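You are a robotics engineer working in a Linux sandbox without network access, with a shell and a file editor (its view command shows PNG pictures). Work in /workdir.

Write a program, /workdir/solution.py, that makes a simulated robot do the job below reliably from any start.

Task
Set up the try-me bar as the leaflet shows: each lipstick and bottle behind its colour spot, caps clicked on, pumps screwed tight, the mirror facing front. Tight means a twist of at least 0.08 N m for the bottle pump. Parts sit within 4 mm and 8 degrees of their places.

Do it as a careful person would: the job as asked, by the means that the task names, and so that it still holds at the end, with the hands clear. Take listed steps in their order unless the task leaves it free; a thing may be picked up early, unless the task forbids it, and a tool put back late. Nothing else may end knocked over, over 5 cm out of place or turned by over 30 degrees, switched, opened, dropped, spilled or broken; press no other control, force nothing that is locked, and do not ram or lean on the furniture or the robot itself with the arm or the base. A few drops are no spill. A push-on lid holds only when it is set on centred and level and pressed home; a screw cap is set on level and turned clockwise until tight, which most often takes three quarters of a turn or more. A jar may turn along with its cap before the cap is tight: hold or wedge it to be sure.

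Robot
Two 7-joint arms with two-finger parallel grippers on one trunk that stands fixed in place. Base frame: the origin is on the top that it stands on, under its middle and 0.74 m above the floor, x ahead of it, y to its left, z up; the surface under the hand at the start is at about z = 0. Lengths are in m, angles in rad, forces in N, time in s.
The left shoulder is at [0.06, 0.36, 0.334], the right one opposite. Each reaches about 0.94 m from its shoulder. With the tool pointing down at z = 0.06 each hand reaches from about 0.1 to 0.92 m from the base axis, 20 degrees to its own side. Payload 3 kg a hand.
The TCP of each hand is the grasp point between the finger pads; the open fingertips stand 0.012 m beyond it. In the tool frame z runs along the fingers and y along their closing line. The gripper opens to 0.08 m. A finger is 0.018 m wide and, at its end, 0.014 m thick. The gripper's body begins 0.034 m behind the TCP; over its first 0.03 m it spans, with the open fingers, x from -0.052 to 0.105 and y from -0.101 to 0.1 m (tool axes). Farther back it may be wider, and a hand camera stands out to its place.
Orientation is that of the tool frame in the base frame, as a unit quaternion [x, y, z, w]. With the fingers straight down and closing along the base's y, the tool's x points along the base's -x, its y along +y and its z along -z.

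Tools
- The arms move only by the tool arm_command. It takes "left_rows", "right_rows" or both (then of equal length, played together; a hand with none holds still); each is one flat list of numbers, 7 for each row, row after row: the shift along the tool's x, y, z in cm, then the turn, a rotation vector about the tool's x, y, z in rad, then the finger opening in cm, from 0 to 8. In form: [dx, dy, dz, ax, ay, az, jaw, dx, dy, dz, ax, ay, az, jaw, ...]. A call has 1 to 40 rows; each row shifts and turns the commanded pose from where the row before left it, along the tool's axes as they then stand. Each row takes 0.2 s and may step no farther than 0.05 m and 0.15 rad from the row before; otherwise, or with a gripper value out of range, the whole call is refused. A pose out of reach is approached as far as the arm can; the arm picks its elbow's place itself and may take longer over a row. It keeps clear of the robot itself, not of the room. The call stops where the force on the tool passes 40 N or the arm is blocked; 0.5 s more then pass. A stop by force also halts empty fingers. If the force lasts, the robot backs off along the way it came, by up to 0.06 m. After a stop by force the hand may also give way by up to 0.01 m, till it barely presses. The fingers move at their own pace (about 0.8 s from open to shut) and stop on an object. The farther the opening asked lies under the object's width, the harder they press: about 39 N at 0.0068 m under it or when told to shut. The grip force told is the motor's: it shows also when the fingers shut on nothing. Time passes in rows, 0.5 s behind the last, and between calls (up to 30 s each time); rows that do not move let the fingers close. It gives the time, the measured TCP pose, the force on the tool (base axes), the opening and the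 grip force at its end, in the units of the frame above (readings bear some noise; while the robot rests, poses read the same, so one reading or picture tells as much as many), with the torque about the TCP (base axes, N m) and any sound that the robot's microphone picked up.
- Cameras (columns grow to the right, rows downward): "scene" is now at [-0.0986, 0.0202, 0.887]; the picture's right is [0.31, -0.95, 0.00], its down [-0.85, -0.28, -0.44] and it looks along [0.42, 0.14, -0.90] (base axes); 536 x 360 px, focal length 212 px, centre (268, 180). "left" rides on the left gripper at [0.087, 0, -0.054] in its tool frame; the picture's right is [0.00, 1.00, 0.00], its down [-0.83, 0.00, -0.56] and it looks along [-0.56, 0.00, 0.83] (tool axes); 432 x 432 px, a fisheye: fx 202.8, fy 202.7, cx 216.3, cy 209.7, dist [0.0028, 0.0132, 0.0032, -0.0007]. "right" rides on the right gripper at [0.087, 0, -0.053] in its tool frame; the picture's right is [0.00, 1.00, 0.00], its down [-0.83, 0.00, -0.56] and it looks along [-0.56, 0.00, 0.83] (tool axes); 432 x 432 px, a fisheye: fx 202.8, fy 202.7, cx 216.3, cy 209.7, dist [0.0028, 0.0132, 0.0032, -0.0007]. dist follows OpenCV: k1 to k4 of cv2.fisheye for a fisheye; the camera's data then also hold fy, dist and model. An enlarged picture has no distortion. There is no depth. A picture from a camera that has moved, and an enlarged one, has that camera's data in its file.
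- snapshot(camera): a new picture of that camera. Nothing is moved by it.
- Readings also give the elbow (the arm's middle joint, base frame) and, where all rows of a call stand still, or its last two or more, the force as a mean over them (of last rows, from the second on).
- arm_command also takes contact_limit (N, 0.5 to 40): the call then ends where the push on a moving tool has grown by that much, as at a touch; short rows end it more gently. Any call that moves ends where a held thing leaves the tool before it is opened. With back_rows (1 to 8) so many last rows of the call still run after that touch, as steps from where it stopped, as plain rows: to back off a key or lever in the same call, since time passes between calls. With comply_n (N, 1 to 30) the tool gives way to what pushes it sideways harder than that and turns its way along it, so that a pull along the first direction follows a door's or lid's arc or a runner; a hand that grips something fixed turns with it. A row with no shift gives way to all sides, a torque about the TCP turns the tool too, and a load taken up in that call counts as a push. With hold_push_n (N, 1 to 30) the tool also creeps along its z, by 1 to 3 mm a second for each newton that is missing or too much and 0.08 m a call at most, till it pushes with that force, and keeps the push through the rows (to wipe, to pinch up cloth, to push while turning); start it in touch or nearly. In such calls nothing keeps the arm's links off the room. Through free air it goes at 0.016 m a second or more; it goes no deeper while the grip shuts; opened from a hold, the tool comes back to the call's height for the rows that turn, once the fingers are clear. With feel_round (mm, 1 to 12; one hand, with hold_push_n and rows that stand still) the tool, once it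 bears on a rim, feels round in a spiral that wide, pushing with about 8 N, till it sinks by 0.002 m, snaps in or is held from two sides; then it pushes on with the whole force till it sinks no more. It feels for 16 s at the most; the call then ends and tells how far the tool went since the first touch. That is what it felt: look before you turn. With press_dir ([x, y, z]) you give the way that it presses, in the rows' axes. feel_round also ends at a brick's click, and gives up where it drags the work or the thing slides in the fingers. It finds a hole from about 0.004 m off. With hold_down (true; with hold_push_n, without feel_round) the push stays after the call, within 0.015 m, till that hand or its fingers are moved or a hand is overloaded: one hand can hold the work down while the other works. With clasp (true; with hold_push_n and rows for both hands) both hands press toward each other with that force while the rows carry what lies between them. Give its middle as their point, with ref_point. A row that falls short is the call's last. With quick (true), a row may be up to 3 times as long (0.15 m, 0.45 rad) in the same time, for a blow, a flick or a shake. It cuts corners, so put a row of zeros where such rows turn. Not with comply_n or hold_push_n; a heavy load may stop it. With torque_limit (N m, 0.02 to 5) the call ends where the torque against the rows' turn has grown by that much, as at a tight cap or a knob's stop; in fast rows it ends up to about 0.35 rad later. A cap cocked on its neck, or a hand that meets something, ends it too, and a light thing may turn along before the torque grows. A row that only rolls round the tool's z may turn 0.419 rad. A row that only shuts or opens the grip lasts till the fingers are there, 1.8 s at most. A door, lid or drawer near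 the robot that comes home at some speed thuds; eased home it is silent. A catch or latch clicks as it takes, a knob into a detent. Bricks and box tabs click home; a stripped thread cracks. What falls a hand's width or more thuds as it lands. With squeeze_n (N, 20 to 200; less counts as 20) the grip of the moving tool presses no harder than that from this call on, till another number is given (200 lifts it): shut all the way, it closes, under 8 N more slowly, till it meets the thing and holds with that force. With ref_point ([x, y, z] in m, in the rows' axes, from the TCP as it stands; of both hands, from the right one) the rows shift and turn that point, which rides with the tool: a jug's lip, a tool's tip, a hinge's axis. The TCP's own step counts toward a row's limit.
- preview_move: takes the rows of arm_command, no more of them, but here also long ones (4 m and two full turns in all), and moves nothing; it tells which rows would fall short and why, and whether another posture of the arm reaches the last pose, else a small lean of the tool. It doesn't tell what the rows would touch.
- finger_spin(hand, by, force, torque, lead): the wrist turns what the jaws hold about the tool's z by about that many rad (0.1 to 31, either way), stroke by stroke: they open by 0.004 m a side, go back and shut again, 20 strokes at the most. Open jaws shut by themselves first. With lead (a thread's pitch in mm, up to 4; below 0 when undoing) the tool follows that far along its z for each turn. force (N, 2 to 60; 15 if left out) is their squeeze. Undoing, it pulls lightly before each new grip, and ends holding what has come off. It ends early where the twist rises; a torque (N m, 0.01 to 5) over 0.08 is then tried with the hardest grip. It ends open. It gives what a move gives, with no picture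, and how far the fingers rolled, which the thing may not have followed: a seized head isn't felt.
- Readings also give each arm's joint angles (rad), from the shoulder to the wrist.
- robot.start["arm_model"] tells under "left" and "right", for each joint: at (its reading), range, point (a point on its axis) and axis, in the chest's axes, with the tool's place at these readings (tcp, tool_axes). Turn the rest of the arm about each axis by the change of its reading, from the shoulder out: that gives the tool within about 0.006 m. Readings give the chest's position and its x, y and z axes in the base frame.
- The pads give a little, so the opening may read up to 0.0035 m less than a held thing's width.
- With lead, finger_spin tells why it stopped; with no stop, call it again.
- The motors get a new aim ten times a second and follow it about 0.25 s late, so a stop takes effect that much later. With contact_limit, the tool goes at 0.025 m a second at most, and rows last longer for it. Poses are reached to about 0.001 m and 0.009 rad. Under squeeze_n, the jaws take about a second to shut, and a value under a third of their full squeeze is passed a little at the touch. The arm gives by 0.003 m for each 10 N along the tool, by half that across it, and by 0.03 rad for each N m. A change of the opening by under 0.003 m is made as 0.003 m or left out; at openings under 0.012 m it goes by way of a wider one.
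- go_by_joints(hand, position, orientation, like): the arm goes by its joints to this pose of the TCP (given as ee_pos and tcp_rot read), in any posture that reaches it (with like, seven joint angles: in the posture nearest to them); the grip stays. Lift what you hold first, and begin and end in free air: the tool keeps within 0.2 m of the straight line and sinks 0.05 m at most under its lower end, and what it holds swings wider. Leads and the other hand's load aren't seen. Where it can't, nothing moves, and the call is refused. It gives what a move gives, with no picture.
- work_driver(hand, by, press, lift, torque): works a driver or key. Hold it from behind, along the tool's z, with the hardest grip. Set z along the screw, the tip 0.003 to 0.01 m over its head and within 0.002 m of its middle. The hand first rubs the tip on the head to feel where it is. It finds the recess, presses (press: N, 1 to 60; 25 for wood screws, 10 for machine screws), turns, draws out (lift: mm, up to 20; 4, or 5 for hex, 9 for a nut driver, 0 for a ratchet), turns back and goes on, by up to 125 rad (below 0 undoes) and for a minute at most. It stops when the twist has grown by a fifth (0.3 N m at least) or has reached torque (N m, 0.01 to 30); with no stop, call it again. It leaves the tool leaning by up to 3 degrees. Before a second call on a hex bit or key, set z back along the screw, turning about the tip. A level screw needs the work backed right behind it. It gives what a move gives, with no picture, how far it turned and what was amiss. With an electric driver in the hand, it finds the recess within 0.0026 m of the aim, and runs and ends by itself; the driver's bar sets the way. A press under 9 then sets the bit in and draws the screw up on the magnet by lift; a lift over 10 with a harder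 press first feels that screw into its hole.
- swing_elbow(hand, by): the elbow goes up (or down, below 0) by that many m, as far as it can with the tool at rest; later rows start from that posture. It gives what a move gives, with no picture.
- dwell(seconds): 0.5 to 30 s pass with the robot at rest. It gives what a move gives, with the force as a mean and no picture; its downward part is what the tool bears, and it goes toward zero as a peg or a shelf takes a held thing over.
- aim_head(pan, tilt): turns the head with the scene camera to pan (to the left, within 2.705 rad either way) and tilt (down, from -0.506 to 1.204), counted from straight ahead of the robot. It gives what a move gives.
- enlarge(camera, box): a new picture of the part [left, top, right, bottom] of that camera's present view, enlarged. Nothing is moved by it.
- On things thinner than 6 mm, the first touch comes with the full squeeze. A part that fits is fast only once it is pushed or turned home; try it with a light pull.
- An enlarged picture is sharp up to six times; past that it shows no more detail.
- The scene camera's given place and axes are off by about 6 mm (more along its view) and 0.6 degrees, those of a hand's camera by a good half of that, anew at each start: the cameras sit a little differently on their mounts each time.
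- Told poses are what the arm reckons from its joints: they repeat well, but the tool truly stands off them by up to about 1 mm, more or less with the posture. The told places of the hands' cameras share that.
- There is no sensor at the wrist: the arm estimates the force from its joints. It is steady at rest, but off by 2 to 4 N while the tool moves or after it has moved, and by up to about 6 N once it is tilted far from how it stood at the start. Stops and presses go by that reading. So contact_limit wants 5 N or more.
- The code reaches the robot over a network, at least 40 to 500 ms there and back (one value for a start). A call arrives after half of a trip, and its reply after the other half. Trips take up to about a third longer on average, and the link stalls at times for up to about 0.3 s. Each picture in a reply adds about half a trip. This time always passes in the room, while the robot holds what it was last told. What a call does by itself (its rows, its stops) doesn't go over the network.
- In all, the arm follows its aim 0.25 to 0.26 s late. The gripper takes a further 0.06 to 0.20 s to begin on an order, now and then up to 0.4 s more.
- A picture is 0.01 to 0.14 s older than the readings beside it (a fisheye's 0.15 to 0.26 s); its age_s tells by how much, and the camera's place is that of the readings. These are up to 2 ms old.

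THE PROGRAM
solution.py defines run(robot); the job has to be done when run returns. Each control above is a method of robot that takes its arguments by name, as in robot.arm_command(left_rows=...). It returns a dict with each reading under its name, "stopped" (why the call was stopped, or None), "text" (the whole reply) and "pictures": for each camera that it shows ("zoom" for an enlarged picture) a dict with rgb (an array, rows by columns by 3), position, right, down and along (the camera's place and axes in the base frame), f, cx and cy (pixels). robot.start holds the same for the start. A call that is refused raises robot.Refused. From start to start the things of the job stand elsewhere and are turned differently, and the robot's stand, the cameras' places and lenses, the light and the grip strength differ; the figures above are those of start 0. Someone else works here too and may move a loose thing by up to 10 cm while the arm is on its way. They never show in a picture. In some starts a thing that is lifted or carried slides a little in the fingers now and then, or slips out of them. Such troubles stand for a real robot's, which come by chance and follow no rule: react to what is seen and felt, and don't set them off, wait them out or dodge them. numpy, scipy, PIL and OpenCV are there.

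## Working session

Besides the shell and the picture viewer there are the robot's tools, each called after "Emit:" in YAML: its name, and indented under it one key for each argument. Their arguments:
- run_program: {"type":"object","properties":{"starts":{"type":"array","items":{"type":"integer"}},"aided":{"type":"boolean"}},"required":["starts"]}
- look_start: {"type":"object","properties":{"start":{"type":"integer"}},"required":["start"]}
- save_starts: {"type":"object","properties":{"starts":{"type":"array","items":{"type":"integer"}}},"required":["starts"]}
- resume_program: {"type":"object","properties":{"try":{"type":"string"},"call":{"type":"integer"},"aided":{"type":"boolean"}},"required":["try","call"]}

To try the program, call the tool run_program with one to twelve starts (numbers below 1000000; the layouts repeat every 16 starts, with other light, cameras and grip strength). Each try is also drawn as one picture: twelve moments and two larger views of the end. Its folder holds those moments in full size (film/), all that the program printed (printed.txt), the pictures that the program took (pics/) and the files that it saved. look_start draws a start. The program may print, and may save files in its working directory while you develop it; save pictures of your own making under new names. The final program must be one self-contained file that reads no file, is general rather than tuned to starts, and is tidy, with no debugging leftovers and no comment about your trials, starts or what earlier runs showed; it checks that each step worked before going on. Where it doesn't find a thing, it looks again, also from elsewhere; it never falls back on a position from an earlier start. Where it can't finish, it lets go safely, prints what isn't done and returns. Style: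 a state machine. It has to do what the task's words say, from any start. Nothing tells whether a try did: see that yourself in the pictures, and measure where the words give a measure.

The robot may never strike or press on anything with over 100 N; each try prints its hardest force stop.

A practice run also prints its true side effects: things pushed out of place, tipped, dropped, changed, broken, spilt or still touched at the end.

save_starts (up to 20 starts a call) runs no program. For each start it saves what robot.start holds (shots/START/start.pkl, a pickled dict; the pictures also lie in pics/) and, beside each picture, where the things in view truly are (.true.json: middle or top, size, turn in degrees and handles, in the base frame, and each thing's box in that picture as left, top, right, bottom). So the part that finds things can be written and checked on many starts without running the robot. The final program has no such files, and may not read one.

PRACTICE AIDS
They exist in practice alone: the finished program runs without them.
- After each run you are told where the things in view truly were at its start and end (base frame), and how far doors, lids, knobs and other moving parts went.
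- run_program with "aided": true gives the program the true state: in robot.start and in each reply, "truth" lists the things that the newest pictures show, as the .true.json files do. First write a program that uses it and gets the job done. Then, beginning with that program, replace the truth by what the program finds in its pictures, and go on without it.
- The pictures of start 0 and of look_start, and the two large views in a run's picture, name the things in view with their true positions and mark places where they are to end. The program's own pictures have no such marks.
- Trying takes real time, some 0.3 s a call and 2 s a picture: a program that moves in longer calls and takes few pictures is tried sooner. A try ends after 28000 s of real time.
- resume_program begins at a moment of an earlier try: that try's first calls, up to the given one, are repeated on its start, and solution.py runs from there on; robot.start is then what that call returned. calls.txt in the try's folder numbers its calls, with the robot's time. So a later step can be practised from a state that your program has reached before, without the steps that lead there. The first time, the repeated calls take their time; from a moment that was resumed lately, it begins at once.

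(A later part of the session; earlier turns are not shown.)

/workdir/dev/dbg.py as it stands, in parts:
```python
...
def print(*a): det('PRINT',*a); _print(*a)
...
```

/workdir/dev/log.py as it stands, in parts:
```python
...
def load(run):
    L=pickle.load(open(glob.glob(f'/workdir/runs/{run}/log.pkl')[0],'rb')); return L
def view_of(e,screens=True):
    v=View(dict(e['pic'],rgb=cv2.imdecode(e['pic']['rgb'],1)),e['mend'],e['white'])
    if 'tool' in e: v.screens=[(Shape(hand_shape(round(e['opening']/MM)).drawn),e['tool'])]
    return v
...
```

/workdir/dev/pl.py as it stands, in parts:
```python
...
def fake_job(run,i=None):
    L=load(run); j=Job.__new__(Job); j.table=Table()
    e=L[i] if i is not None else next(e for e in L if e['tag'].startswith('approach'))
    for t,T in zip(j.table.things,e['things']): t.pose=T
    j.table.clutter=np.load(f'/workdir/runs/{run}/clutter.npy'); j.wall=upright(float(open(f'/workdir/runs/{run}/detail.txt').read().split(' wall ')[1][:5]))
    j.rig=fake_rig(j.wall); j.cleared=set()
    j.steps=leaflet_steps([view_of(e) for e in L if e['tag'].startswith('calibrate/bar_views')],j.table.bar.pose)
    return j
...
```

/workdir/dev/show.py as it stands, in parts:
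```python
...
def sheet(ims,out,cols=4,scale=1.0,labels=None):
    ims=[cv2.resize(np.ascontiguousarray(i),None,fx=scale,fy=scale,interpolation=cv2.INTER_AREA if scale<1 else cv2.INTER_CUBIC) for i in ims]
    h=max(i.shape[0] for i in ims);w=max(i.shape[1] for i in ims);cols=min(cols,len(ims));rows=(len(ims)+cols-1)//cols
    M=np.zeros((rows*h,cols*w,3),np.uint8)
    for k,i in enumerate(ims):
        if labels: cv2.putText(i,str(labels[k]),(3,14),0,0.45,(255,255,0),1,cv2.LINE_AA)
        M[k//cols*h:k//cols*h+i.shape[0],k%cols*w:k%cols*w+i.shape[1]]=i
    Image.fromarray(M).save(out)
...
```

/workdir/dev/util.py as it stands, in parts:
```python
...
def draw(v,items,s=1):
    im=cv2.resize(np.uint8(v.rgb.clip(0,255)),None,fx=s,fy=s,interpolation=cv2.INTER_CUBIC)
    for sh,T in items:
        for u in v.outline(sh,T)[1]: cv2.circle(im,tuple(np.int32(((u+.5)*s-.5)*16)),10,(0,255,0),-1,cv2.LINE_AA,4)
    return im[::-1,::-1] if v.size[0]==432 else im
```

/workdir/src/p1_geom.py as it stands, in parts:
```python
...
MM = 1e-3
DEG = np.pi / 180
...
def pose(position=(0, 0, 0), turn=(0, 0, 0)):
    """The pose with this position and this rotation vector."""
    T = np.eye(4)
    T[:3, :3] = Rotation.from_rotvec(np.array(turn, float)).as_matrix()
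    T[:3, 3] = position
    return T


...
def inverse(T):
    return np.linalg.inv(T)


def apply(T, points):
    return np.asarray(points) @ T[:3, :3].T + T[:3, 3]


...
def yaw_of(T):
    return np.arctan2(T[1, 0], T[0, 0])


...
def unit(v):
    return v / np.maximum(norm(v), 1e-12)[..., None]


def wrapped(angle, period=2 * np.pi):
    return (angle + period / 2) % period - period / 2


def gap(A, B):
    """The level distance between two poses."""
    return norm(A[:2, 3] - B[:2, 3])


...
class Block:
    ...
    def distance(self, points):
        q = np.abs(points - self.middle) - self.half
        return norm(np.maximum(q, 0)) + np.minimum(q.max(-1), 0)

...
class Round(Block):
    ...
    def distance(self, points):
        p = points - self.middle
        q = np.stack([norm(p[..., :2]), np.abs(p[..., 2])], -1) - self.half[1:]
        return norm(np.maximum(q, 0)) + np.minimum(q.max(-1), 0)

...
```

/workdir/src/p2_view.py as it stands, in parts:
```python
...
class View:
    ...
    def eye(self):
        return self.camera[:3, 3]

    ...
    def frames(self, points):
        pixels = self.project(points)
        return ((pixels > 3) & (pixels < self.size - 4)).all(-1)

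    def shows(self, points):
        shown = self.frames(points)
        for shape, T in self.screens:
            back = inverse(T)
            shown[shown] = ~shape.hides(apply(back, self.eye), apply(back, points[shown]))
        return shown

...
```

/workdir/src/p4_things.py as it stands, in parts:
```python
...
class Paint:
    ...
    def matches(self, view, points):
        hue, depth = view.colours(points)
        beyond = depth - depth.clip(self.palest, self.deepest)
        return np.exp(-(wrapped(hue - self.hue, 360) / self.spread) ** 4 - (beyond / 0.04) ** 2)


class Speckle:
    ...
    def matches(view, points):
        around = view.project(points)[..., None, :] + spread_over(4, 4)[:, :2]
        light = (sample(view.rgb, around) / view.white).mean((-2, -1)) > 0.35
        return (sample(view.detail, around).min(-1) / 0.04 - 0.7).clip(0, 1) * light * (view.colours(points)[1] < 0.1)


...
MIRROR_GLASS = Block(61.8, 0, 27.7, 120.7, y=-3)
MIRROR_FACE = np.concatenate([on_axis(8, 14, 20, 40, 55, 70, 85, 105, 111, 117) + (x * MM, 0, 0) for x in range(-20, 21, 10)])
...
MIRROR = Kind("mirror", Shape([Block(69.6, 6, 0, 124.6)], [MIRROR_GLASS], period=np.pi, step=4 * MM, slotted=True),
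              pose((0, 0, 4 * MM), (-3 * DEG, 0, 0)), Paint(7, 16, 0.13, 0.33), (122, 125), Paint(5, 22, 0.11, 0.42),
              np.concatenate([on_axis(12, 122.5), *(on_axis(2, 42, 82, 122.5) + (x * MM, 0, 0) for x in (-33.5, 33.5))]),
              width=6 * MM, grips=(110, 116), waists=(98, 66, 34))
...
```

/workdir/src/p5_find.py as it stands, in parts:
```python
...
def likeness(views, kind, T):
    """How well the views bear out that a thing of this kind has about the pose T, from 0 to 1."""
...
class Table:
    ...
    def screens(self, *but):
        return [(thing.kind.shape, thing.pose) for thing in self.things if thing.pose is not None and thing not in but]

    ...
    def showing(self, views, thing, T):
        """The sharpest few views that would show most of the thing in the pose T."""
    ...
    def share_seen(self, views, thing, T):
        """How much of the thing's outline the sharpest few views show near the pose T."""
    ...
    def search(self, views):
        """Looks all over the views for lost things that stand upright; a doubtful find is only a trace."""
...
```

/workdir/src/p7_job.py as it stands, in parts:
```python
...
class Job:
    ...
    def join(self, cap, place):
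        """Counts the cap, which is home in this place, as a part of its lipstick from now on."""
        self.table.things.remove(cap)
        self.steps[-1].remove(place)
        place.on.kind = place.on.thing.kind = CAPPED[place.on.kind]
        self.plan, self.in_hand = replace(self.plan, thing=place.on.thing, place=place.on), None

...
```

```bash
cd /workdir; sed -n 290,560p src/p7*
```

```text
        done = [place for place in self.places if place.done]
        views = self.bar_views(min(self.rig.arms, key=lambda arm: arm.sign * arm.aim[1, 3]), BAR_VANTAGES[::3], 0.1)
        self.make_way()
        views.append(self.rig.look(BAR.shape.around(raised(self.table.bar.pose, 50 * MM), 55 * MM)))
        self.table.review_bar(views)
        self.review_places(views, done)
        for place in done:
            if not place.done:
                place.setbacks += 3
                raise Setback(f"the {place.name} is no longer in its place")
        return State.FINISH

    def finish(self):
        """Takes both hands away."""
        self.make_way()
        return State.END

    # ---- what is known

    @property
    def places(self):
        return [place for step in self.steps for place in step]

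    def seat_of(self, place):
        return self.table.bar.pose @ place.seat

    def loose_things(self):
        placed = [place.thing for place in self.places]
        return [thing for thing in self.table.things[2:] if thing.pose is not None and thing not in placed]

    def wanted(self, places):
        return [thing for thing in self.loose_things() if any(place.kind is thing.kind for place in places)]

    def join(self, cap, place):
        """Counts the cap, which is home in this place, as a part of its lipstick from now on."""
        self.table.things.remove(cap)
        self.steps[-1].remove(place)
        place.on.kind = place.on.thing.kind = CAPPED[place.on.kind]
        self.plan, self.in_hand = replace(self.plan, thing=place.on.thing, place=place.on), None

    def review_places(self, views, places):
        """Notes in which of the places the views show their things; what bears another thing is there, too."""
        for place in places[::-1]:
            thing = place.thing or next(iter(self.table.lost(place.kind)), None)
            if thing and (place.on is None or place.on.thing):
                shares = {height: self.table.share_seen(views, thing, raised(self.seat_of(place), height))
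                          for height in {0, place.loose}}
                height = 0 if shares[0] + (0.2 if place.done else -0.2) > shares[place.loose] else place.loose
                there = max(shares.values()) > (STILL_SEATED if place.thing else NEWLY_SEATED)
                there |= any(top.on is place and top.thing for top in self.places)
                thing.lose()
                place.thing, thing.pose = (thing, raised(self.seat_of(place), height)) if there else (None, None)
                place.done = there and not height and (place.done or not place.on)

    def relief(self, *but, coming=(), fixtures=True):
        shapes = [*self.table.screens(*but), *coming]
        if fixtures:
            shapes += [STAND, (WALL, self.rig.wall), *(arm.column for arm in self.rig.arms)]
        return Relief(np.concatenate([self.table.clutter, *(apply(T, shape.skin(3 * MM)) for shape, T in shapes)]))

    # ---- planning

    def options(self, places):
        """Lists of plans that bring these places on, the most pressing first."""
        wanted = [thing for thing in self.wanted(places) if not thing.fallen]
        fallen = [thing for thing in self.wanted(self.places) if thing.fallen and thing.moves < MOVES_PER_THING]
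        for thing in fallen:
            yield from self.righting_plans(thing, places)
        for thing in fallen:
            yield list(self.planner(thing).shifts())
        for thing in fallen:
            yield self.clearing_plans(thing, places)
        yield [plan for place in places if place.thing for plan in self.planner(place.thing).fastenings(place)]
        for thing, cost in self.hemmed_in():
            yield [plan for plan in self.aside_plans(thing) + self.clearing_plans(thing) if plan.cost < cost]
        plans = [plan for thing in wanted for plan in self.planner(thing).carries(self.seats(thing, places))]
        yield [plan for plan in plans if plan.cost < EASY]
        yield plans + [plan for thing in wanted for plan in self.aside_plans(thing) + self.clearing_plans(thing)]

    def planner(self, thing, gone=(), coming=()):
        return Planner(self.rig.arms, self.relief(thing, *gone, coming=coming), thing)

    def placing_cost(self, thing, **changes):
        plans = self.planner(thing, **changes).carries(self.seats(thing, self.places))
        return min((plan.cost for plan in plans), default=np.inf)

    def seats(self, thing, places):
        """Those of the places that wait for the thing and have no other thing lying over them, with their poses."""
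        def covered(place):
            skin = apply(raised(self.seat_of(place), place.entry), place.kind.shape.skin(6 * MM))
            return any(other.kind.shape.distance(apply(inverse(other.pose), skin)).min() < 0
                       for other in self.loose_things() if other.fallen and other is not thing)

        return [(place, self.seat_of(place)) for place in places
                if place.kind is thing.kind and not place.thing and not covered(place)]

    def stands(self, thing):
        """Where the thing can be stood for a while: on a free spot of the table, or the mirror in its rest."""
        if thing.kind is PUMP or thing.moves >= MOVES_PER_THING:
            return []
        if thing.kind is MIRROR:
            return [(IN_REST, rest.pose @ upright(z=MIRROR.stance[2, 3], yaw=yaw))
                    for rest in self.table.known(REST) for yaw in (0, np.pi)]
        bar = self.table.bar.pose
        spots = [spot for spot in self.relief(thing).free_spots()
                 if thing.fallen or BAR.shape.distance(apply(inverse(bar), spot)) > 0.1]
        return [(ASIDE, upright(*spot, yaw_of(bar) + yaw)) for spot in spots for yaw in {0, thing.kind.shape.period / 2}]

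    def aside_plans(self, thing):
        return self.planner(thing).carries(self.stands(thing), self.seats(thing, self.places))

    def righting_plans(self, thing, places):
        """Lists of plans for a fallen thing: it is stood up for a new grip or put straight in place, at once
        or after it has been laid down another way round, on the table or, if it is the mirror, on its rest."""
        planner, stands = self.planner(thing), self.stands(thing)
        beds = planner.beds(*((*rest.pose[:2, 3], REST.shape.high[2]) for rest in self.table.known(REST) if thing.kind is MIRROR))
        for stops in range(3):
            yield planner.carries(*[beds] * stops, stands, self.seats(thing, self.places))
            yield planner.carries(*[beds] * stops, self.seats(thing, places))

    def clearing_plans(self, thing, places=()):
        """The plans to put what stands in the way of this thing aside, or in one of the places."""
        near = [other for other in self.wanted(self.places) if other is not thing and gap(other.pose, thing.pose) < 0.14]
        plans = []
        for other in near if thing.fallen or self.placing_cost(thing, gone=near) < np.inf else ():
            then = min(self.placing_cost(thing, gone=[other]), 50 + 300 * gap(other.pose, thing.pose))
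            aside = [plan for plan in self.aside_plans(other) if gap(plan.goal, thing.pose) > 0.14]
            plans += [replace(plan, cost=plan.cost + then - EASY / 2)
                      for plan in aside + self.planner(other).carries(self.seats(other, places))]
        return plans

    def hemmed_in(self):
        """The loose things that will be hard to place once the steps before theirs are done, each with that cost."""
        gone, coming = [], []
        for step in self.steps:
            gone += self.wanted(step)
            for thing in self.wanted(step):
                if any(gap(T, thing.pose) < 0.13 for _, T in coming):
                    cost = self.placing_cost(thing, gone=gone, coming=coming)
                    if cost > 2 * EASY:
                        yield thing, cost
            coming += [(place.kind.shape, self.seat_of(place)) for place in step if not place.thing]

    # ---- moving

    def make_way(self, arm=None):
        """Parks each arm but this one."""
        for other in sorted(self.rig.arms, key=lambda other: other.sign * other.aim[1, 3]):
            if other is not arm:
                other.park()

    def way(self, arm, start, goal, load, stride):
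        """The poses that take a hand over everything on its way; load is a shape and its pose in the hand."""
        relief, parts = self.relief(fixtures=False), [(hand_shape(opening), np.eye(4)) for opening in (0, 80)]
        skin = np.concatenate([apply(T, shape.skin(8 * MM)) for shape, T in parts + ([load] if load else [])])
        across = arm.route(*(raised(T, -T[2, 3]) for T in (start, goal)), 0, 0.025)
        level = max(relief.rise(np.concatenate([apply(T, skin), arm.underside(T)])) for T in across)
        return arm.route(start, goal, level, stride)

    def travel(self, arm, goal):
        load = None if self.in_hand is None else (self.plan.thing.kind.shape, self.in_hand)
        arm.follow(self.way(arm, arm.aim, goal, load, 0.035))

    # ---- looking

    def look_from(self, arm, goal, points):
        self.make_way(arm)
        if abs(arm.posture(goal)[1] - arm.posture(arm.aim)[1]) > 0.9:
            arm.swing(arm.posture(goal)[1])
        self.travel(arm, goal)
        return arm.look(points)

    def bar_views(self, arm, vantages, height=0.0):
        """Views of the bar, and of the room over it up to this height."""
        bar = self.table.bar.pose
        room = np.concatenate([BAR.shape.around(raised(bar, z), 15 * MM) for z in (0, height)])
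        poses = [upright(bar[0, 3] + x, bar[1, 3] + y * arm.sign, z, yaw * DEG * arm.sign) for x, y, z, yaw in vantages]
        return [self.look_from(arm, vantage(arm, T), room) for T in poses]

    def hand_views(self):
        """Views of all the table from the hands, from other sides each time."""
        swing = upright(yaw=0.6 * np.sin(2 * self.surveys))
        self.surveys += 1
        for arm, ((u, v), (x, y, yaw)) in itertools.product(self.rig.arms, VANTAGES):
            T = upright(u, v * arm.sign) @ swing @ upright(x - u, (y - v) * arm.sign, 0.31, yaw * DEG * arm.sign)
            if strain(arm, arm.within_reach(T @ DOWN)) < np.inf:
                yield self.look_from(arm, vantage(arm, T), patch(u, v * arm.sign, 0.15))

    def views_round(self, point, half):
        """Close views of the patch round a point, from up to four sides."""
        relief = self.relief()
        ring = [upright(*point[:2], 0.21, yaw * DEG) @ upright(-0.05) @ DOWN for yaw in range(0, 360, 20)]
        arm, ring = max(((arm, [T for T in map(arm.within_reach, ring) if strain(arm, T) < 2
                                and not relief.crowding(T, WIDE_OPEN) and not relief.blinds(T, point)])
                         for arm in self.rig.arms), key=lambda pair: len(pair[1]))
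        ring.sort(key=lambda T: arm.posture(T)[2])
        return [self.look_from(arm, T, patch(*point[:2], half)) for T in ring[::max((len(ring) - 1) // 3, 2)]]

    def look_round(self, thing, lead):
        """Looks from all sides for the thing near the lead. Returns whether it is there."""
        thing.lose()
        views = self.views_round(lead, 0.09 if thing.kind is MIRROR else 0.07)
        if views:
            self.table.identify(views, thing, lead)
        return thing.pose is not None

    def find_backdrop(self):
        self.make_way()
        view = self.rig.look(corners_of((0.42, -0.3, 0), (0.75, 0.4, 0.27)))
        self.table.leaflet.pose = find_leaflet(view)
        self.rig.wall = find_wall(view, self.table.leaflet.pose)

    def seek_bar(self):
        for view in itertools.chain([self.rig.look(corners_of((0.15, -0.3, 0), (0.6, 0.35, 0)))], self.hand_views()):
            bar = find_bar(view)
            if bar is not None:
                return bar
        raise Setback("the bar is not in sight")

    def look_closely(self, arm, thing):
        view = arm.look(thing.kind.shape.around(thing.pose, 12 * MM)).behind(self.table.screens(thing))
        T = fit_resting([view], thing.kind.shape, thing.pose, 9 * MM, (0, -6 * DEG, 6 * DEG))
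        thing.pose = T if outline_share([view], thing.kind.shape, T) > 0.35 else None
        if thing.pose is None:
            raise Setback(f"the {thing.kind.name} is not where it should be")

    def centre(self):
        """Brings the fingers right over the thing by sight. Returns the tool's pose for the hold."""
        arm, thing, hold = self.plan.arm, self.plan.thing, self.plan.hold
        for _ in range(3):
            before = thing.pose
            arm.move(raised(before @ hold, OVER_GRIP))
            self.look_closely(arm, thing)
            if gap(before, thing.pose) < 2 * MM and norm(turn_of(inverse(before) @ thing.pose)) < 4 * DEG:
                break
        arm.settle(raised(thing.pose @ hold, OVER_GRIP))
        return thing.pose @ hold

    def measure_load(self):
        """The pose that the carried thing now has in the tool's frame."""
        arm, shape = self.plan.arm, self.plan.thing.kind.shape
        T = arm.tool @ self.in_hand
        view = arm.look(np.concatenate([shape.around(raised(T, z), 8 * MM) for z in (0, -12 * MM)]))
        return inverse(arm.tool) @ fit_held(view, shape, T)

    def measure_goal(self):
        """The plan's goal as the working hand's camera sees it: by the thing to go on, or by the bar."""
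        arm, place = self.plan.arm, self.plan.place
        if place.on or place is IN_REST:
            mark = place.on.thing if place.on else self.table.known(REST)[0]
            points = mark.kind.shape.around(mark.pose, 10 * MM)
        else:
            mark = self.table.bar
            points = apply(mark.pose, (place.seat[0, 3], -20 * MM, BAR_TOP * MM)) + spread_over(0.08, 0.08)
        view = arm.look(points).behind([*self.table.screens(mark), (self.plan.thing.kind.shape, arm.tool @ self.in_hand)])
        if place is IN_REST and len(view.outline(REST.shape, mark.pose)[0]) < 40:
            return self.plan.goal
        T = fit_resting([view], mark.kind.shape, mark.pose, 5 * MM)
        if outline_share([view], mark.kind.shape, T) < 0.3:
            raise Setback(f"the {mark.kind.name} is not where it was")
        return T @ inverse(mark.pose) @ self.plan.goal


def run(robot):
    Job(robot).run()
```

```bash
cd /workdir/dev; cat idf.py; echo ------; cat dbg.py; echo ------; cat pl.py; echo ------; cat comp.py; echo -----; cat drop3.py; echo ----; cat build.sh
```

```text
# replays identify on logged falls and compares with the truth
from pl import *
import re
def cases(pats):
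    out=[]
    for d in sorted(f for p in pats for f in glob.glob(f'/workdir/runs/{p}/detail.txt')):
        run=d.split('/')[-2]; L=open(d).read().split('\n'); seen=set()
        for i,l in enumerate(L):
            m=re.search(r'round#(\d+)\+(\d) (.*?) lead \[(.*?)\] like (\S+) at \[(.*?)\] lean (\d+)',l)
            if not m: continue
            nxt=next((x for x in L[i+1:] if 'TRUE' in x or x.startswith('==')),'')
            lead=np.array(m[4].split(),float); key=m[3].split()[-1][:3]
            for t in re.finditer(r'(\w+)\.(\w+)\[(.*?)\]/(\d+)',nxt):
                c=np.array(t[3].split(),float)
                if t[2]==key and norm(c[:2]-lead[:2])<(90 if key=='mir' else 50) and (key not in('lip','bot') or t[1]==m[3][:3]) and str(c) not in seen:
                    seen.add(str(c)); out.append((run,int(m[1]),int(m[2]),m[3],lead*MM,c,int(t[4]),float(m[5]),np.array(m[6].split(),float),int(m[7])))
    return out
def one(c):
    run,i,n,name,lead,true,tilt,like0,at0,lean0=c; L=load(run); tb=Table(); t0=time.time()
    for t,T in zip(tb.things,L[i]['things']): t.pose=T
    th=next(t for t in tb.things if t.kind.name==name and t.pose is None)
    tb.identify([view_of(e) for e in L[i:i+n]],th,lead); a,T=tb.last
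    e=apply(T,th.kind.shape.middle)/MM-true
    return name,run[:3]+run[9:],i,true,tilt,like0,at0-true,lean0,a,e,lean_of(T)/DEG,time.time()-t0
if __name__=='__main__':
    import multiprocessing as mp
    cv2.setNumThreads(1); cs=[c for c in cases(sys.argv[1].split(',')) if re.search(sys.argv[2],c[3])]
    R=mp.Pool(2).map(one,cs,1)
    for name,run,i,true,tilt,l0,e0,n0,a,e,n,dt in sorted(R,key=lambda r:r[0].split()[-1]):
        if len(sys.argv)<4 or norm(e)>2 or abs(n-tilt)>3 or a<.42: print(f'{name[:6]} {run}#{i} {np.int32(true)}/{tilt} was {l0:.2f} {np.round(e0,1)}/{n0} now {a:.2f} {np.round(e,1)}/{n:.0f} {dt:.0f}s')
    print(len(R),'mean err was',np.mean([norm(r[6]) for r in R]),'now',np.mean([norm(r[9]) for r in R]))
------

# ---- development logging
import pickle as _pk, time as _time, traceback as _tb, sys as _sys
LOG=[]; JOB=[None]; DET=[]; TRUTH=globals().get('TRUTH',('measure_load','inspect','grip')); SEEN={}
def det(*a): DET.append(' '.join(str(x) for x in a))
_print=print
def print(*a): det('PRINT',*a); _print(*a)
def _six(T): return f"{np.round(T[:3,3]/MM,1)}{np.round(turn_of(T)/DEG,1)}"
_act=Rig.act
def _extra(r): return [l for l in r['text'].split('\n') if not l.startswith(('t:','left','right','chest','head','stopped','truth','stops so'))]
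def _act2(self,control,**a):
    if control=='go_by_joints' and abs(self.readings[a['hand']+'_joint angles'][2])>.8: det('    joints',np.round(self.readings[a['hand']+'_joint angles'],1))
    r=_act(self,control,**a); self._n=getattr(self,'_n',0)+1
    h=a.get('hand') or ('left' if 'left_rows' in a else 'right')
    o={k[:7]:(round(v,2) if isinstance(v,float) else v) for k,v in a.items() if 'rows' not in k and k not in('hand','position','like','orientation')}
    if o or r['stopped'] or _extra(r):
        det(f"    t={r['t']} {h[0]} {o} p={np.round(np.array(r[h+'_ee_pos'])*1000,1)} F={r[h+'_force']} o={r[h+'_opening']*1000:.1f}/{r[h+'_gripper_force']}",'TOUCH' if 'as much as' in (r['stopped'] or '') else r['stopped'] or '',_extra(r) or '')
    return r
Rig.act=_act2
_vi=View.__init__
def _vi2(self,p,m,w): _vi(self,p,m,w); self._pic=p
View.__init__=_vi2
def _wrap_look(cls):
    f=cls.look
    def look(self,*a):
        v=f(self,*a); rig=getattr(self,'rig',self); job=JOB[0]
        names=[fr.name for fr in _tb.extract_stack() if hasattr(Job,fr.name) and fr.name!='run']
        e=dict(tag='/'.join(names),hand=self.camera.name,pic=dict(v._pic,rgb=cv2.imencode('.png',np.uint8(np.round(v._pic['rgb'])))[1]),mend=self.camera.mend,white=self.camera.white,t=rig.readings['t'],
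               readings={k:x for k,x in rig.readings.items() if k.startswith(('left','right'))},things=[t.pose for t in job.table.things],kinds=[t.kind.name for t in job.table.things],
               in_hand=None if job.in_hand is None else job.in_hand.copy())
        if cls is Arm: e.update(tool=self.tool,opening=self.opening)
        if job.plan: e.update(thing=job.table.things.index(job.plan.thing),kind=job.plan.thing.kind.name,hold=job.plan.hold,goal=job.plan.goal)
        if 'truth' in rig.robot.start and names[-1] in TRUTH:
            e['truth']=rig.robot.snapshot(camera=self.camera.name)['truth']
            for t in e['truth']:
                c=np.array(t['centre']); old=SEEN.setdefault(t['name'],[np.array(u['centre']) for u in rig.robot.start['truth'] if u['name']==t['name']])
                if t['foot_top_z'][0]<.009 and all(norm(c-o)>.004 for o in old):
                    if len(old)>=(4 if 'cap' in t['name'] else 2 if t['name']=='bottle pump' else 1): det('  MOVED',t['name'],c,'tilt',t['tilt'],'from',old if len(old)<3 else '','seen at',e['tag'],len(LOG))
                    old.append(c)
            k=job.plan.thing.kind.name.split()[-1]
            ts=[t for t in e['truth'] if t['name'].endswith(k)]
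            if ts:
                t=e['true']=min(ts,key=lambda t:norm(np.array(t['centre'])-self.tool[:3,3]))
                nom=self.tool@inverse(job.plan.hold)
                if names[-1]=='measure_load': det('      true-nominal (cam,y,up)',np.round((np.array(t['centre'])-apply(nom,job.plan.thing.kind.shape.middle))@upright(yaw=yaw_of(self.tool))[:3,:3]/MM,1),'tilt',t['tilt'],'nominal tilt',round(lean_of(nom)/DEG,1))
        v._id=len(LOG); LOG.append(e); return v
    cls.look=look
_wrap_look(Arm); _wrap_look(Rig)
LAST={}
def _keep(name):
    f=globals()[name]
    def g(*a,**k): LAST[name]=r=f(*a,**k); return r
    globals()[name]=g
_keep('likeness'); _keep('outline_share')
def _after(cls,name,say,before=lambda *a:None):
    f=getattr(cls,name)
    def g(self,*a,**k):
        b=before(self,*a); r=None
        try: r=f(self,*a,**k); return r
        finally:
            try:
                s=say(self,r,b,*a)
                if s: det(s)
            except Exception as x: det('dbg',name,repr(x))
    setattr(cls,name,g)
def _plan(j,r,b):
    p=j.plan
    if p: return f"== t={j.rig.readings['t']} {p.thing.kind.name}->{p.place.name if p.place.kind else 'roll' if p.place is ROLLED else 'push' if p.place is PUSHED else 'rest' if p.place is IN_REST else 'bed' if lean_of(p.goal)>1 else 'aside'} {p.arm.side} cost {p.cost:.1f} h{p.hold[2,3]/MM:.0f} tilt{np.arcsin(p.hold[2,0])/DEG:.0f} w{p.width/MM:.0f} at {np.round(p.thing.pose[:2,3]/MM)} cpu {_time.process_time()-b:.1f}"+(f" FALLEN {lean_of(p.thing.pose)/DEG:.0f} lean {lean_of(p.thing.pose@p.hold@DOWN)/DEG:.0f}/{lean_of(p.goal@p.hold@DOWN)/DEG:.0f} to {np.round(p.goal[:3,3]/MM)}" if p.goal is not None and p.thing.fallen else '')
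_after(Job,'choose',_plan,lambda j:_time.process_time())
_after(Job,'survey',lambda j,r,b:f"survey t={j.rig.readings['t']} wall {j.rig.wall[0,3]:.3f} "+' '.join(t.kind.name[:3]+(str(np.int32(t.pose[:2,3]/MM)) if t.pose is not None else ' LOST') for t in j.table.things))
_after(Table,'identify',lambda t,r,b,v,th,lead:f"  round#{len(LOG)-len(v)}+{len(v)} {th.kind.name} lead {np.int32(lead/MM)} like {t.last[0]:.2f} "+('' if t.last[1] is None else f"at {np.round(apply(t.last[1],th.kind.shape.middle)/MM,1)} lean {lean_of(t.last[1])/DEG:.0f} axis {np.round(t.last[1][:3,2],2)} cpu {_time.process_time()-b:.0f}"),lambda *a:_time.process_time())
_after(Job,'look_closely',lambda j,r,b,arm,t,*a:f"  close#{len(LOG)-1} {LOG[-1]['tag'].split('/')[0]} share {LAST['outline_share']:.2f} "+(_six(inverse(arm.tool)@t.pose@inverse(b)@arm.tool) if t.pose is not None else 'LOST'),lambda j,arm,t,*a:t.pose)
_after(Job,'measure_load',lambda j,r,b,*a:f"  load#{len(LOG)-1} "+_six(r@inverse(j.in_hand)))
_after(Job,'grip',lambda j,r,b,*a:j.in_hand is not None and f"  grip#{len(LOG)-1} "+_six(j.in_hand@j.plan.hold))
_after(Job,'measure_goal',lambda j,r,b,*a:j.plan.place is not ASIDE and f"  bar#{len(LOG)-1} share {LAST['outline_share']:.2f} "+(_six(inverse(j.plan.goal@j.plan.hold)@r@j.plan.hold) if r is not None else ''))
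_after(Table,'share_seen',lambda t,r,b,v,th,T:f"  seen#{len(LOG)-1} {th.kind.name} {r:.2f}")
_after(Arm,'sink_to',lambda a,r,b,*g:len(g)>1 and f"  short {r/MM:.1f}")
_after(Arm,'reaches',lambda a,r,b,*g:None if r else f"  UNREACHABLE {a.side} {np.round(a.posture(g[0][-1]),2)} rows {len(g[0])}")
def run(robot):
    pm=robot.preview_move
    class R:
        def __getattr__(s,n): return getattr(robot0,n)
        def preview_move(s,**k):
            r=pm(**k)
            if 'every row is in reach' not in r['text']: det('  PREVIEW',r['text'][:500])
            return r
    robot0=robot; robot=R()
    np.set_printoptions(precision=2,suppress=True,linewidth=200)
    try:
        JOB[0]=Job(robot); JOB[0].run()
    except Exception: print(_tb.format_exc()[-1200:])
    finally:
        _pk.dump(LOG,open('log.pkl','wb')); open('detail.txt','w').write('\n'.join(DET)+'\n'); np.save('clutter.npy',JOB[0].table.clutter)
------
from log import *
import types,time
def fake_arm(g):
    a=Arm.__new__(Arm); a.sign=g; a.side=['left','right'][g<0]; a.shoulder=np.array([.06,.36*g,.334]); a.column=limb(a.shoulder*(1,1,0),a.shoulder,190); a.doubts=[]; return a
def fake_rig(wall):
    r=types.SimpleNamespace(arms=[fake_arm(1),fake_arm(-1)],wall=wall)
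    for a in r.arms: a.rig=r
    return r
def fake_job(run,i=None):
    L=load(run); j=Job.__new__(Job); j.table=Table()
    e=L[i] if i is not None else next(e for e in L if e['tag'].startswith('approach'))
    for t,T in zip(j.table.things,e['things']): t.pose=T
    j.table.clutter=np.load(f'/workdir/runs/{run}/clutter.npy'); j.wall=upright(float(open(f'/workdir/runs/{run}/detail.txt').read().split(' wall ')[1][:5]))
    j.rig=fake_rig(j.wall); j.cleared=set()
    j.steps=leaflet_steps([view_of(e) for e in L if e['tag'].startswith('calibrate/bar_views')],j.table.bar.pose)
    return j
if __name__=='__main__':
    j=fake_job('018_start9',78); th=j.table.known(PUMP)[0]; rel=j.relief(th); arm=j.rig.arms[1]
    for hold,c in holds(PUMP):
        print(round(hold[2,3]/MM),round(lean_of(hold@DOWN)/DEG),[(round(yaw_of(s)/DEG),round(strain(arm,th.pose@s@hold),1),rel.crowding(th.pose@s@hold,.035)) for s in spins(PUMP) if strain(arm,th.pose@s@hold)<99])
------
from pl import *
from multiprocessing import Pool
SH={'plain':Shape([Block(19.1,19.1,0,35.8),Round(21,36,76.8)],[Round(21,41.5,41.5)],period=np.pi/2)}
def one(run):
    L=load(run); j=fake_job(run); tb=j.table; out=[]
    groups=[]
    for i,e in enumerate(L):
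        if e['tag'] in('survey','verify'):
            k=i
            while L[k-1]['tag'].startswith(e['tag']+'/'): k-=1
            groups.append((e['tag'],[x for x in L[k:i+1] if 'backdrop' not in x['tag']],e))
        if e['tag']=='inspect' and e['kind']=='cap' and i+1<len(L): groups.append(('inspect',[e],L[i+1]))
    for tag,es,e in [g for g in groups if g[0]=='survey'][1:12]:
        V=[view_of(x) for x in es]
        for p in j.steps[4]:
            for t,T in zip(tb.things,e['things']): t.pose=T
            S=tb.bar.pose@p.seat
            lip=next((t for t in tb.known(p.kind) if gap(t.pose,S)<.01),None)
            cap=next((t for t in tb.known(CAP) if gap(t.pose,S)<.005),None)
            if tag=='inspect' and gap(es[0]['goal'],S)>.01: continue
            if cap: cap.pose=None
            if lip: lip.pose=None
            state='capped' if cap else 'bare' if lip else 'empty'
            out.append((tag,state,[tb.share_seen(V,Thing(replace(p.kind,shape=s)),S) for s in (LIPSTICK_SHAPE,*SH.values())]))
    return out
if __name__=='__main__':
    cv2.setNumThreads(1)
    with Pool(2) as p: O=sum(p.map(one,[f.split('/')[-2] for f in glob.glob('../runs/02[34]*/log.pkl')]),[])
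    for key in sorted({o[:2] for o in O}):
        A=np.array([o[2] for o in O if o[:2]==key]); print(key,len(A),'min',A.min(0),'med',np.median(A,0),'max',A.max(0),np.sort(A[:,0])[:12])
-----

# ---- dev harness: drop the mirror on purpose, again and again
import random as _random
TRUTH=('inspect','measure_load')
_carry=Job.carry
def _truth(j):
    out=[]
    for cam in ('scene','left') if 'truth' in j.rig.robot.start else ():
        for t in j.rig.robot.snapshot(camera=cam)['truth']:
            if not any(t['name']==u['name'] and norm(np.array(t['centre'])-u['centre'])<.004 for u in out): out.append(t)
    return out
def _lying(j): return ' '.join(f"{t['name'].split()[0][:3]}.{t['name'].split()[-1][:3]}{np.round(np.array(t['centre'])/MM,1)}/{t['tilt']}" for t in _truth(j) if t['tilt']>7 and t['name'].split()[-1] in('bottle','pump','pot','mirror','lipstick','cap'))
def _drop(j):
    p=j.plan; arm=p.arm; R=j.__dict__.setdefault('rnd',_random.Random(int(j.table.bar.pose[0,3]*1e8))); kind=p.thing.kind
    if kind is not MIRROR or p.place not in j.places or lean_of(p.thing.trace)>.2 or j.__dict__.get('drops',0)>=4 or j.rig.readings['t']>1700: return _carry(j)
    j.drops=j.__dict__.get('drops',0)+1; p.thing.moves=0; p.place.setbacks=0; p.thing.misses=0
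    path=j.way(arm,arm.aim,raised(p.goal,p.place.entry+20*MM)@inverse(j.in_hand),(kind.shape,j.in_hand),0.035)
    k=min(R.choice([1,1,1,2,2,2,3,3,5,7]),len(path)-1); path=path[:k+2]
    rows=arm.rows(path); r=list(rows.values())[0]
    for i in range(k,len(path)): r[7*i+6]=min(p.width*100+.6,8)
    j.rig.act('arm_command',**rows); arm.aim=arm.tool; j.rig.act('dwell',seconds=3)
    print('DROP',kind.name,'row',k,_lying(j))
    raise Setback('lost')
Job.carry=_drop
_choose=Job.choose
def choose(j):
    for p in j.places:
        if p.kind is not MIRROR: p.setbacks=99
    if any(t.fallen for t in j.wanted(j.places)): det('  TRUE',_lying(j))
    return _choose(j) if j.rig.readings['t']<2400 else State.FINISH
Job.choose=choose
Place.name=property(lambda p:p.kind.name[:3])
----
#!/bin/sh
cd /workdir && cat src/p*.py "$@" dev/dbg.py > solution.py && python3 -c "import solution"; rm -rf __pycache__
```

```bash
cd /workdir/dev; cat log.py; echo ------; cat m2.py; echo ------; cat falls.py; echo -----; cat seats.py; echo ----; cat drop2.py; df -h /workdir; free -m
```

```text
from util import *
KINDS=[t.kind for t in Table().things]
def load(run):
    L=pickle.load(open(glob.glob(f'/workdir/runs/{run}/log.pkl')[0],'rb')); return L
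def view_of(e,screens=True):
    v=View(dict(e['pic'],rgb=cv2.imdecode(e['pic']['rgb'],1)),e['mend'],e['white'])
    if 'tool' in e: v.screens=[(Shape(hand_shape(round(e['opening']/MM)).drawn),e['tool'])]
    return v
def items(e):
    it=[(k.shape,T) for k,T in zip(KINDS,e['things']) if T is not None]
    if e['in_hand'] is not None and 'tool' in e: it.append((KINDS[e['thing']].shape,e['tool']@e['in_hand']))
    return it
if __name__=='__main__':
    ims=[];lab=[]
    for spec in sys.argv[1].split(';'):
        run,ix=spec.split(':',1); L=load(run)
        for i in eval(ix,{'L':L,'tag':lambda t:[i for i,e in enumerate(L) if t in e['tag']]}):
            ims.append(draw(view_of(L[i]),items(L[i]) if len(sys.argv)<5 else [],float(sys.argv[3]))); lab.append(f"{i} {L[i]['tag']}")
    sheet(ims,'/workdir/v/a.png',int(sys.argv[2]),1,lab)
------
# identify the mirrors that had no close views from the survey's views; then plan
from fp2 import *
def job(run,i):
    j=fake_job(run,i); L=load(run); th=[t for t in j.table.things if t.kind is MIRROR][0]; th.lose()
    if L[i-1]['tag']=='survey' or L[i]['tag']=='survey':
        k=i-(L[i]['tag']!='survey'); V=[view_of(e) for e in L[k-12:k+1] if e['tag'].startswith('survey') and 'backdrop' not in e['tag']]
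        leads=j.table.leads(V,th); print(run,'leads',np.int32(np.array(leads)/MM).tolist())
        V=sorted([v for v in V if v.frames(patch(*leads[0][:2],.05)).all()],key=lambda v:v.pixel(leads[0]))[:4]; lead=leads[0]
    else:
        k=i
        while 'views_round' in L[k-1]['tag'] and i-k<4: k-=1
        V=[view_of(e) for e in L[k:i]]; lead=apply(th.trace,MIRROR.shape.middle)
    j.table.identify(V,th,lead)
    for p in j.places:
        for t in j.table.known(p.kind):
            if norm((t.pose-j.seat_of(p))[:3,3])<.008: p.thing=t; p.done=True
    for st in j.steps[:3]:
        for p in st:
            if not p.thing: p.thing=j.wanted([p])[0]; p.thing.pose=j.seat_of(p); p.done=True
    print(run,i,len(V),round(j.table.last[0],2),np.round(apply(th.pose,MIRROR.shape.middle)/MM),'lean',round(lean_of(th.pose)/DEG),'axis',th.pose[:3,2],'glass up',round(-th.pose[2,1],2),flush=True)
    pickle.dump(([t.pose for t in j.table.things],run),open(f'/workdir/dev/cases/m_{run}_{i}.pk','wb'))
def f(c): job(*c)
if __name__=='__main__':
    import multiprocessing as mp
    cv2.setNumThreads(1); last=lambda r:[i for i,e in enumerate(load(r)) if e['tag']=='survey'][-1]
    mp.Pool(2).map(f,[('025_start109',76),*[(r,last(r)) for r in('028_start59','028_start61','028_start49')],('028_start53',133),('028_start53',126),('028_start53',86),('028_start63',48),('028_start48',61),('028_start55',82),('024_start33',84),('024_start35',79),('024_start36',170),('024_start42',132)],1)
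------
import sys,re,glob
f=lambda s:re.sub(r'\s+',' ',s).replace('[ ','[').replace(' ]',']').replace('. ',' ').replace('.]',']')
for run in sorted(glob.glob(f'/workdir/runs/{sys.argv[1]}/detail.txt')):
    print('#'+run.split('/')[-2]); last=''
    for l in open(run):
        if l.startswith('==') and ('FALLEN' in l or '->aside' in l): print(' ',f(l[3:]).replace('cost ','c').replace('FALLEN ','F'))
        elif 'round#' in l: print('     ',f(re.sub(r'axis.*','',l)))
        elif 'UNREACH' in l: print('     ',f(l))
        elif 'PRINT' in l and 'carry: lost' not in l and l!=last: print('   ',f(l[6:])[:110]); last=l
-----
import sys,re,glob
f=lambda s:re.sub(r'\s+',' ',s).replace('[ ','[').replace(' ]',']')
for run in sorted(glob.glob(f'/workdir/runs/{sys.argv[1]}/detail.txt')):
    out='#'+run.split('/')[-2]; t=''
    for l in open(run):
        t=(re.search(r't=(\d+)',l) or [0,t])[1]
        if l.startswith('=='):
            m=re.search(r't=\S+ (\S+).*->(.*) (left|right) cost (\S+) h(\d+) tilt(\S+) w(\d+)',l); head=f" | {m[1][:3]}{'*'*(m[2]=='aside')}{m[3][0].upper()}{float(m[4]):.0f}"+(f"t{m[6]}" if int(m[6]) else '')+'E'*(m[7]=='70')
        elif 'grip#' in l: out+=head
        elif 'load#' in l:
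            z=float(re.search(r'\[(.*?)\]',l)[1].split()[2])
            if z>1.2: out+=f' slid{z:.0f}'
        elif l.startswith('  short'): z=float(l.split()[1]); out+=f' {z:.0f}' if z>1.5 or z<-2.5 else '.'
        elif "'contact': 19" in l or "'contact': 25" in l: out+='!'
        elif 'UNREACH' in l: out+=' U'
        elif 'PRINT' in l or 'thud' in l: out+=' <'+f(l).replace('PRINT ','')[-110:]+f'@{t}>'
    print(out)
----

# ---- dev harness: drop things on purpose
import random as _random
TRUTH=('inspect','measure_load')
_carry=Job.carry
CHANCE={'bottle':.3,'pump':.25,'pot':.3,'mirror':.4,'lipstick':.3,'cap':.4}
def _truth(j):
    out=[]
    for cam in ('scene','left','right') if 'truth' in j.rig.robot.start else ():
        for t in j.rig.robot.snapshot(camera=cam)['truth']:
            if not any(t['name']==u['name'] and norm(np.array(t['centre'])-u['centre'])<.004 for u in out): out.append(t)
    return out
def _lying(j): return ' '.join(f"{t['name'].split()[0][:3]}.{t['name'].split()[-1][:3]}{np.round(np.array(t['centre'])/MM,1)}/{t['tilt']}" for t in _truth(j) if t['tilt']>7 and t['name'].split()[-1] in('bottle','pump','pot','mirror','lipstick','cap'))
def _drop(j):
    p=j.plan; arm=p.arm; R=j.__dict__.setdefault('rnd',_random.Random(int(j.table.bar.pose[0,3]*1e8)))
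    kind=p.thing.kind; n=j.__dict__.setdefault('carried',[]); w=kind.name.split()[-1]
    first=p.thing not in n; n.append(p.thing)
    if not first or p.thing.moves or lean_of(p.thing.trace)>.2 or R.random()>CHANCE[w] or j.__dict__.get('drops',0)>=4 or j.rig.readings['t']>2800: return _carry(j)
    j.drops=j.__dict__.get('drops',0)+1
    path=j.way(arm,arm.aim,raised(p.goal,p.place.entry+20*MM)@inverse(j.in_hand),(kind.shape,j.in_hand),0.035)
    k=min(R.choice([1,1,2,2,3,4,5,6,8,10]),len(path)-1); path=path[:k+2]
    rows=arm.rows(path); r=list(rows.values())[0]
    for i in range(k,len(path)): r[7*i+6]=min(p.width*100+.6,8)
    j.rig.act('arm_command',**rows); arm.aim=arm.tool; j.rig.act('dwell',seconds=3)
    print('DROP',kind.name,'row',k,_lying(j))
    raise Setback('lost')
Job.carry=_drop
_choose=Job.choose
def choose(j):
    if any(t.fallen for t in j.wanted(j.places)): det('  TRUE',_lying(j))
    return _choose(j) if j.rig.readings['t']<3600 else State.FINISH
Job.choose=choose
def _screw(j): j.plan.place.setbacks=99; j.plan.arm.move(raised(j.plan.arm.aim,.06)); return State.CHOOSE
Job.screw=_screw
Filesystem      Size  Used Avail Use% Mounted on
/dev/vda        252G   10G   72G  13% /
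               total        used        free      shared  buff/cache   available
Mem:            3984         336        3689          13         164        3647
Swap:              0           0           0
```

```bash
cd /workdir/dev; cat > m4.py <<'EOF'
# first-survey mirror detection and seated-mirror checks with the present code
from pl import *
from multiprocessing import Pool
def one(run):
    L=load(run); j=fake_job(run); tb=j.table; out=[run]
    mi=[i for i,t in enumerate(tb.things) if t.kind is MIRROR][0]; th=tb.things[mi]; place=j.steps[3][0]; first=True
    for i,e in enumerate(L):
        if e['tag'] in('survey','verify'):
            k=i
            while L[k-1]['tag'].startswith(e['tag']+'/'): k-=1
            es=[x for x in L[k:i+1] if 'backdrop' not in x['tag']]; after=L[min(i+1,len(L)-1)]
        elif e['tag']=='inspect' and e['kind']=='mirror': es=[e]; after=L[i+1]
        else: continue
        V=[view_of(x) for x in es]
        for t,T in zip(tb.things,after['things']): t.pose=T
        was=th.pose; S=tb.bar.pose@place.seat
        if first:
            first=False; th.pose=th.trace=None; tb.things[mi+1].pose=None; tb.search(V)
            out.append('first '+('LOST' if th.pose is None else 'was lost' if was is None else f"{np.round((apply(th.pose,MIRROR.shape.middle)-apply(was,MIRROR.shape.middle))/MM,1)} dyaw {wrapped(yaw_of(th.pose)-yaw_of(was))/DEG:.0f} like {likeness(tb.showing(V,th,th.pose),MIRROR,th.pose):.2f} rest {tb.things[mi+1].pose is not None}"))
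        else:
            out.append(f"{e['tag'][0]}{'S' if was is not None and gap(was,S)<.005 else '-'}{tb.share_seen(V,th,S):.2f}")
    return ' '.join(out)
if __name__=='__main__':
    cv2.setNumThreads(1)
    with Pool(2) as p:
        for o in p.imap(one,sorted(f.split('/')[-2] for pat in sys.argv[1].split(',') for f in glob.glob(f'../runs/{pat}/log.pkl'))): print(o,flush=True)
EOF
timeout 560 python3 m4.py "025*,023*"
```

```text
023_start16 first [-0.2 -0.3  0. ] dyaw -0 like 0.87 rest True s-0.33 iS0.90 sS0.74 vS0.75 sS0.74 sS0.75 sS0.74 vS0.76
025_start100 first [-0.3 -0.1 -0. ] dyaw 0 like 0.90 rest True iS0.70 vS0.68
025_start101 first [-0.2  0.6 -0. ] dyaw 0 like 1.03 rest True iS0.66 vS0.00
025_start104 first [-0.1  0.6  0. ] dyaw -0 like 0.88 rest True s-0.24 iS0.68 vS0.00
025_start106 first [ 0.1 -0.1 -0. ] dyaw 1 like 0.87 rest True iS0.69 vS0.75
025_start107 first [-0.   0.4 -0. ] dyaw 0 like 0.78 rest True iS0.84 vS0.00
025_start108 first [-0.2 -0.7  0. ] dyaw -0 like 0.99 rest True iS0.90 vS0.72
025_start109 first [ 0.1  0.1 -0. ] dyaw 0 like 0.62 rest True sS0.45 v-0.29 sS0.27 v-0.27 s-0.29 sS0.39 v-0.31 sS0.47 v-0.34 sS0.49 v-0.31 sS0.39 v-0.30 s-0.28 sS0.39 v-0.32 sS0.43 v-0.36 s-0.29 v-0.30
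025_start110 first [0.4 0.3 0. ] dyaw 0 like 1.01 rest True sS0.35 s-0.33 iS0.76 sS0.74 sS0.72 sS0.74 sS0.74 sS0.73 sS0.73 vS0.00
025_start111 first [1.2 0.2 0. ] dyaw -0 like 0.82 rest True iS0.82 vS0.00
```

```bash
cd /workdir/dev; cat > m5.py <<'EOF'
from pl import *
ims=[];lab=[]
for run in ('025_start101','025_start104','025_start111'):
    L=load(run); j=fake_job(run); tb=j.table
    th=[t for t in tb.things if t.kind is MIRROR][0]
    for t,T in zip(tb.things,L[-1]['things']): t.pose=T
    S=tb.bar.pose@j.steps[3][0].seat; middle=pose(MIRROR.shape.middle)
    for e in L[-3:]:
        view=view_of(e).behind(tb.screens(th)); r=[]
        for T in [S, *(S @ middle @ pose(turn=np.pi * axis) @ inverse(middle) for axis in np.eye(3))]:
            points=apply(T,MIRROR_FACE)
            behind, shown = unit(view.eye - points.mean(0)) @ T[:3, 1], view.shows(points)
            pink = (behind > 0) | (MIRROR_GLASS.distance(MIRROR_FACE[shown]) > 5 * MM)
            r.append((round(behind,2),shown.sum(),round(behind ** 2 * (2 * pink - 1) @ (MIRROR.badge.matches(view, points[shown]) - 0.5),1)))
        print(run,e['tag'],view.frames(apply(S,MIRROR.shape.corners)).mean(),r)
        ims.append(draw(view,[],.6)); lab.append(run)
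sheet(ims,'/workdir/v/a.png',3,1,lab)
EOF
python3 m5.py
```

```text
025_start101 verify/bar_views/look_from 1.0 [(np.float64(-0.32), np.int64(35), np.float64(-0.2)), (np.float64(0.32), np.int64(35), np.float64(0.2)), (np.float64(-0.32), np.int64(35), np.float64(1.3)), (np.float64(0.32), np.int64(35), np.float64(0.2))]
025_start101 verify/bar_views/look_from 0.75 [(np.float64(-0.12), np.int64(35), np.float64(0.0)), (np.float64(0.12), np.int64(35), np.float64(-0.0)), (np.float64(-0.12), np.int64(35), np.float64(0.2)), (np.float64(0.12), np.int64(35), np.float64(-0.0))]
025_start101 verify 1.0 [(np.float64(-0.49), np.int64(35), np.float64(2.6)), (np.float64(0.49), np.int64(35), np.float64(-2.8)), (np.float64(-0.49), np.int64(35), np.float64(2.0)), (np.float64(0.49), np.int64(35), np.float64(-2.6))]
025_start104 verify/bar_views/look_from 1.0 [(np.float64(-0.32), np.int64(35), np.float64(0.2)), (np.float64(0.32), np.int64(35), np.float64(-0.2)), (np.float64(-0.32), np.int64(35), np.float64(1.7)), (np.float64(0.32), np.int64(35), np.float64(-0.2))]
025_start104 verify/bar_views/look_from 1.0 [(np.float64(-0.13), np.int64(35), np.float64(-0.1)), (np.float64(0.13), np.int64(35), np.float64(0.1)), (np.float64(-0.13), np.int64(35), np.float64(0.1)), (np.float64(0.13), np.int64(35), np.float64(0.1))]
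025_start104 verify 1.0 [(np.float64(-0.55), np.int64(35), np.float64(2.2)), (np.float64(0.55), np.int64(35), np.float64(-2.1)), (np.float64(-0.55), np.int64(35), np.float64(3.6)), (np.float64(0.55), np.int64(35), np.float64(-2.2))]
025_start111 verify/bar_views/look_from 1.0 [(np.float64(-0.32), np.int64(35), np.float64(-0.3)), (np.float64(0.32), np.int64(35), np.float64(0.4)), (np.float64(-0.32), np.int64(35), np.float64(1.2)), (np.float64(0.32), np.int64(35), np.float64(0.3))]
025_start111 verify/bar_views/look_from 1.0 [(np.float64(-0.13), np.int64(35), np.float64(-0.1)), (np.float64(0.13), np.int64(35), np.float64(0.1)), (np.float64(-0.13), np.int64(35), np.float64(-0.2)), (np.float64(0.13), np.int64(35), np.float64(0.1))]
025_start111 verify 1.0 [(np.float64(-0.5), np.int64(35), np.float64(0.8)), (np.float64(0.5), np.int64(35), np.float64(-0.7)), (np.float64(-0.5), np.int64(35), np.float64(4.2)), (np.float64(0.5), np.int64(35), np.float64(-0.8))]
```

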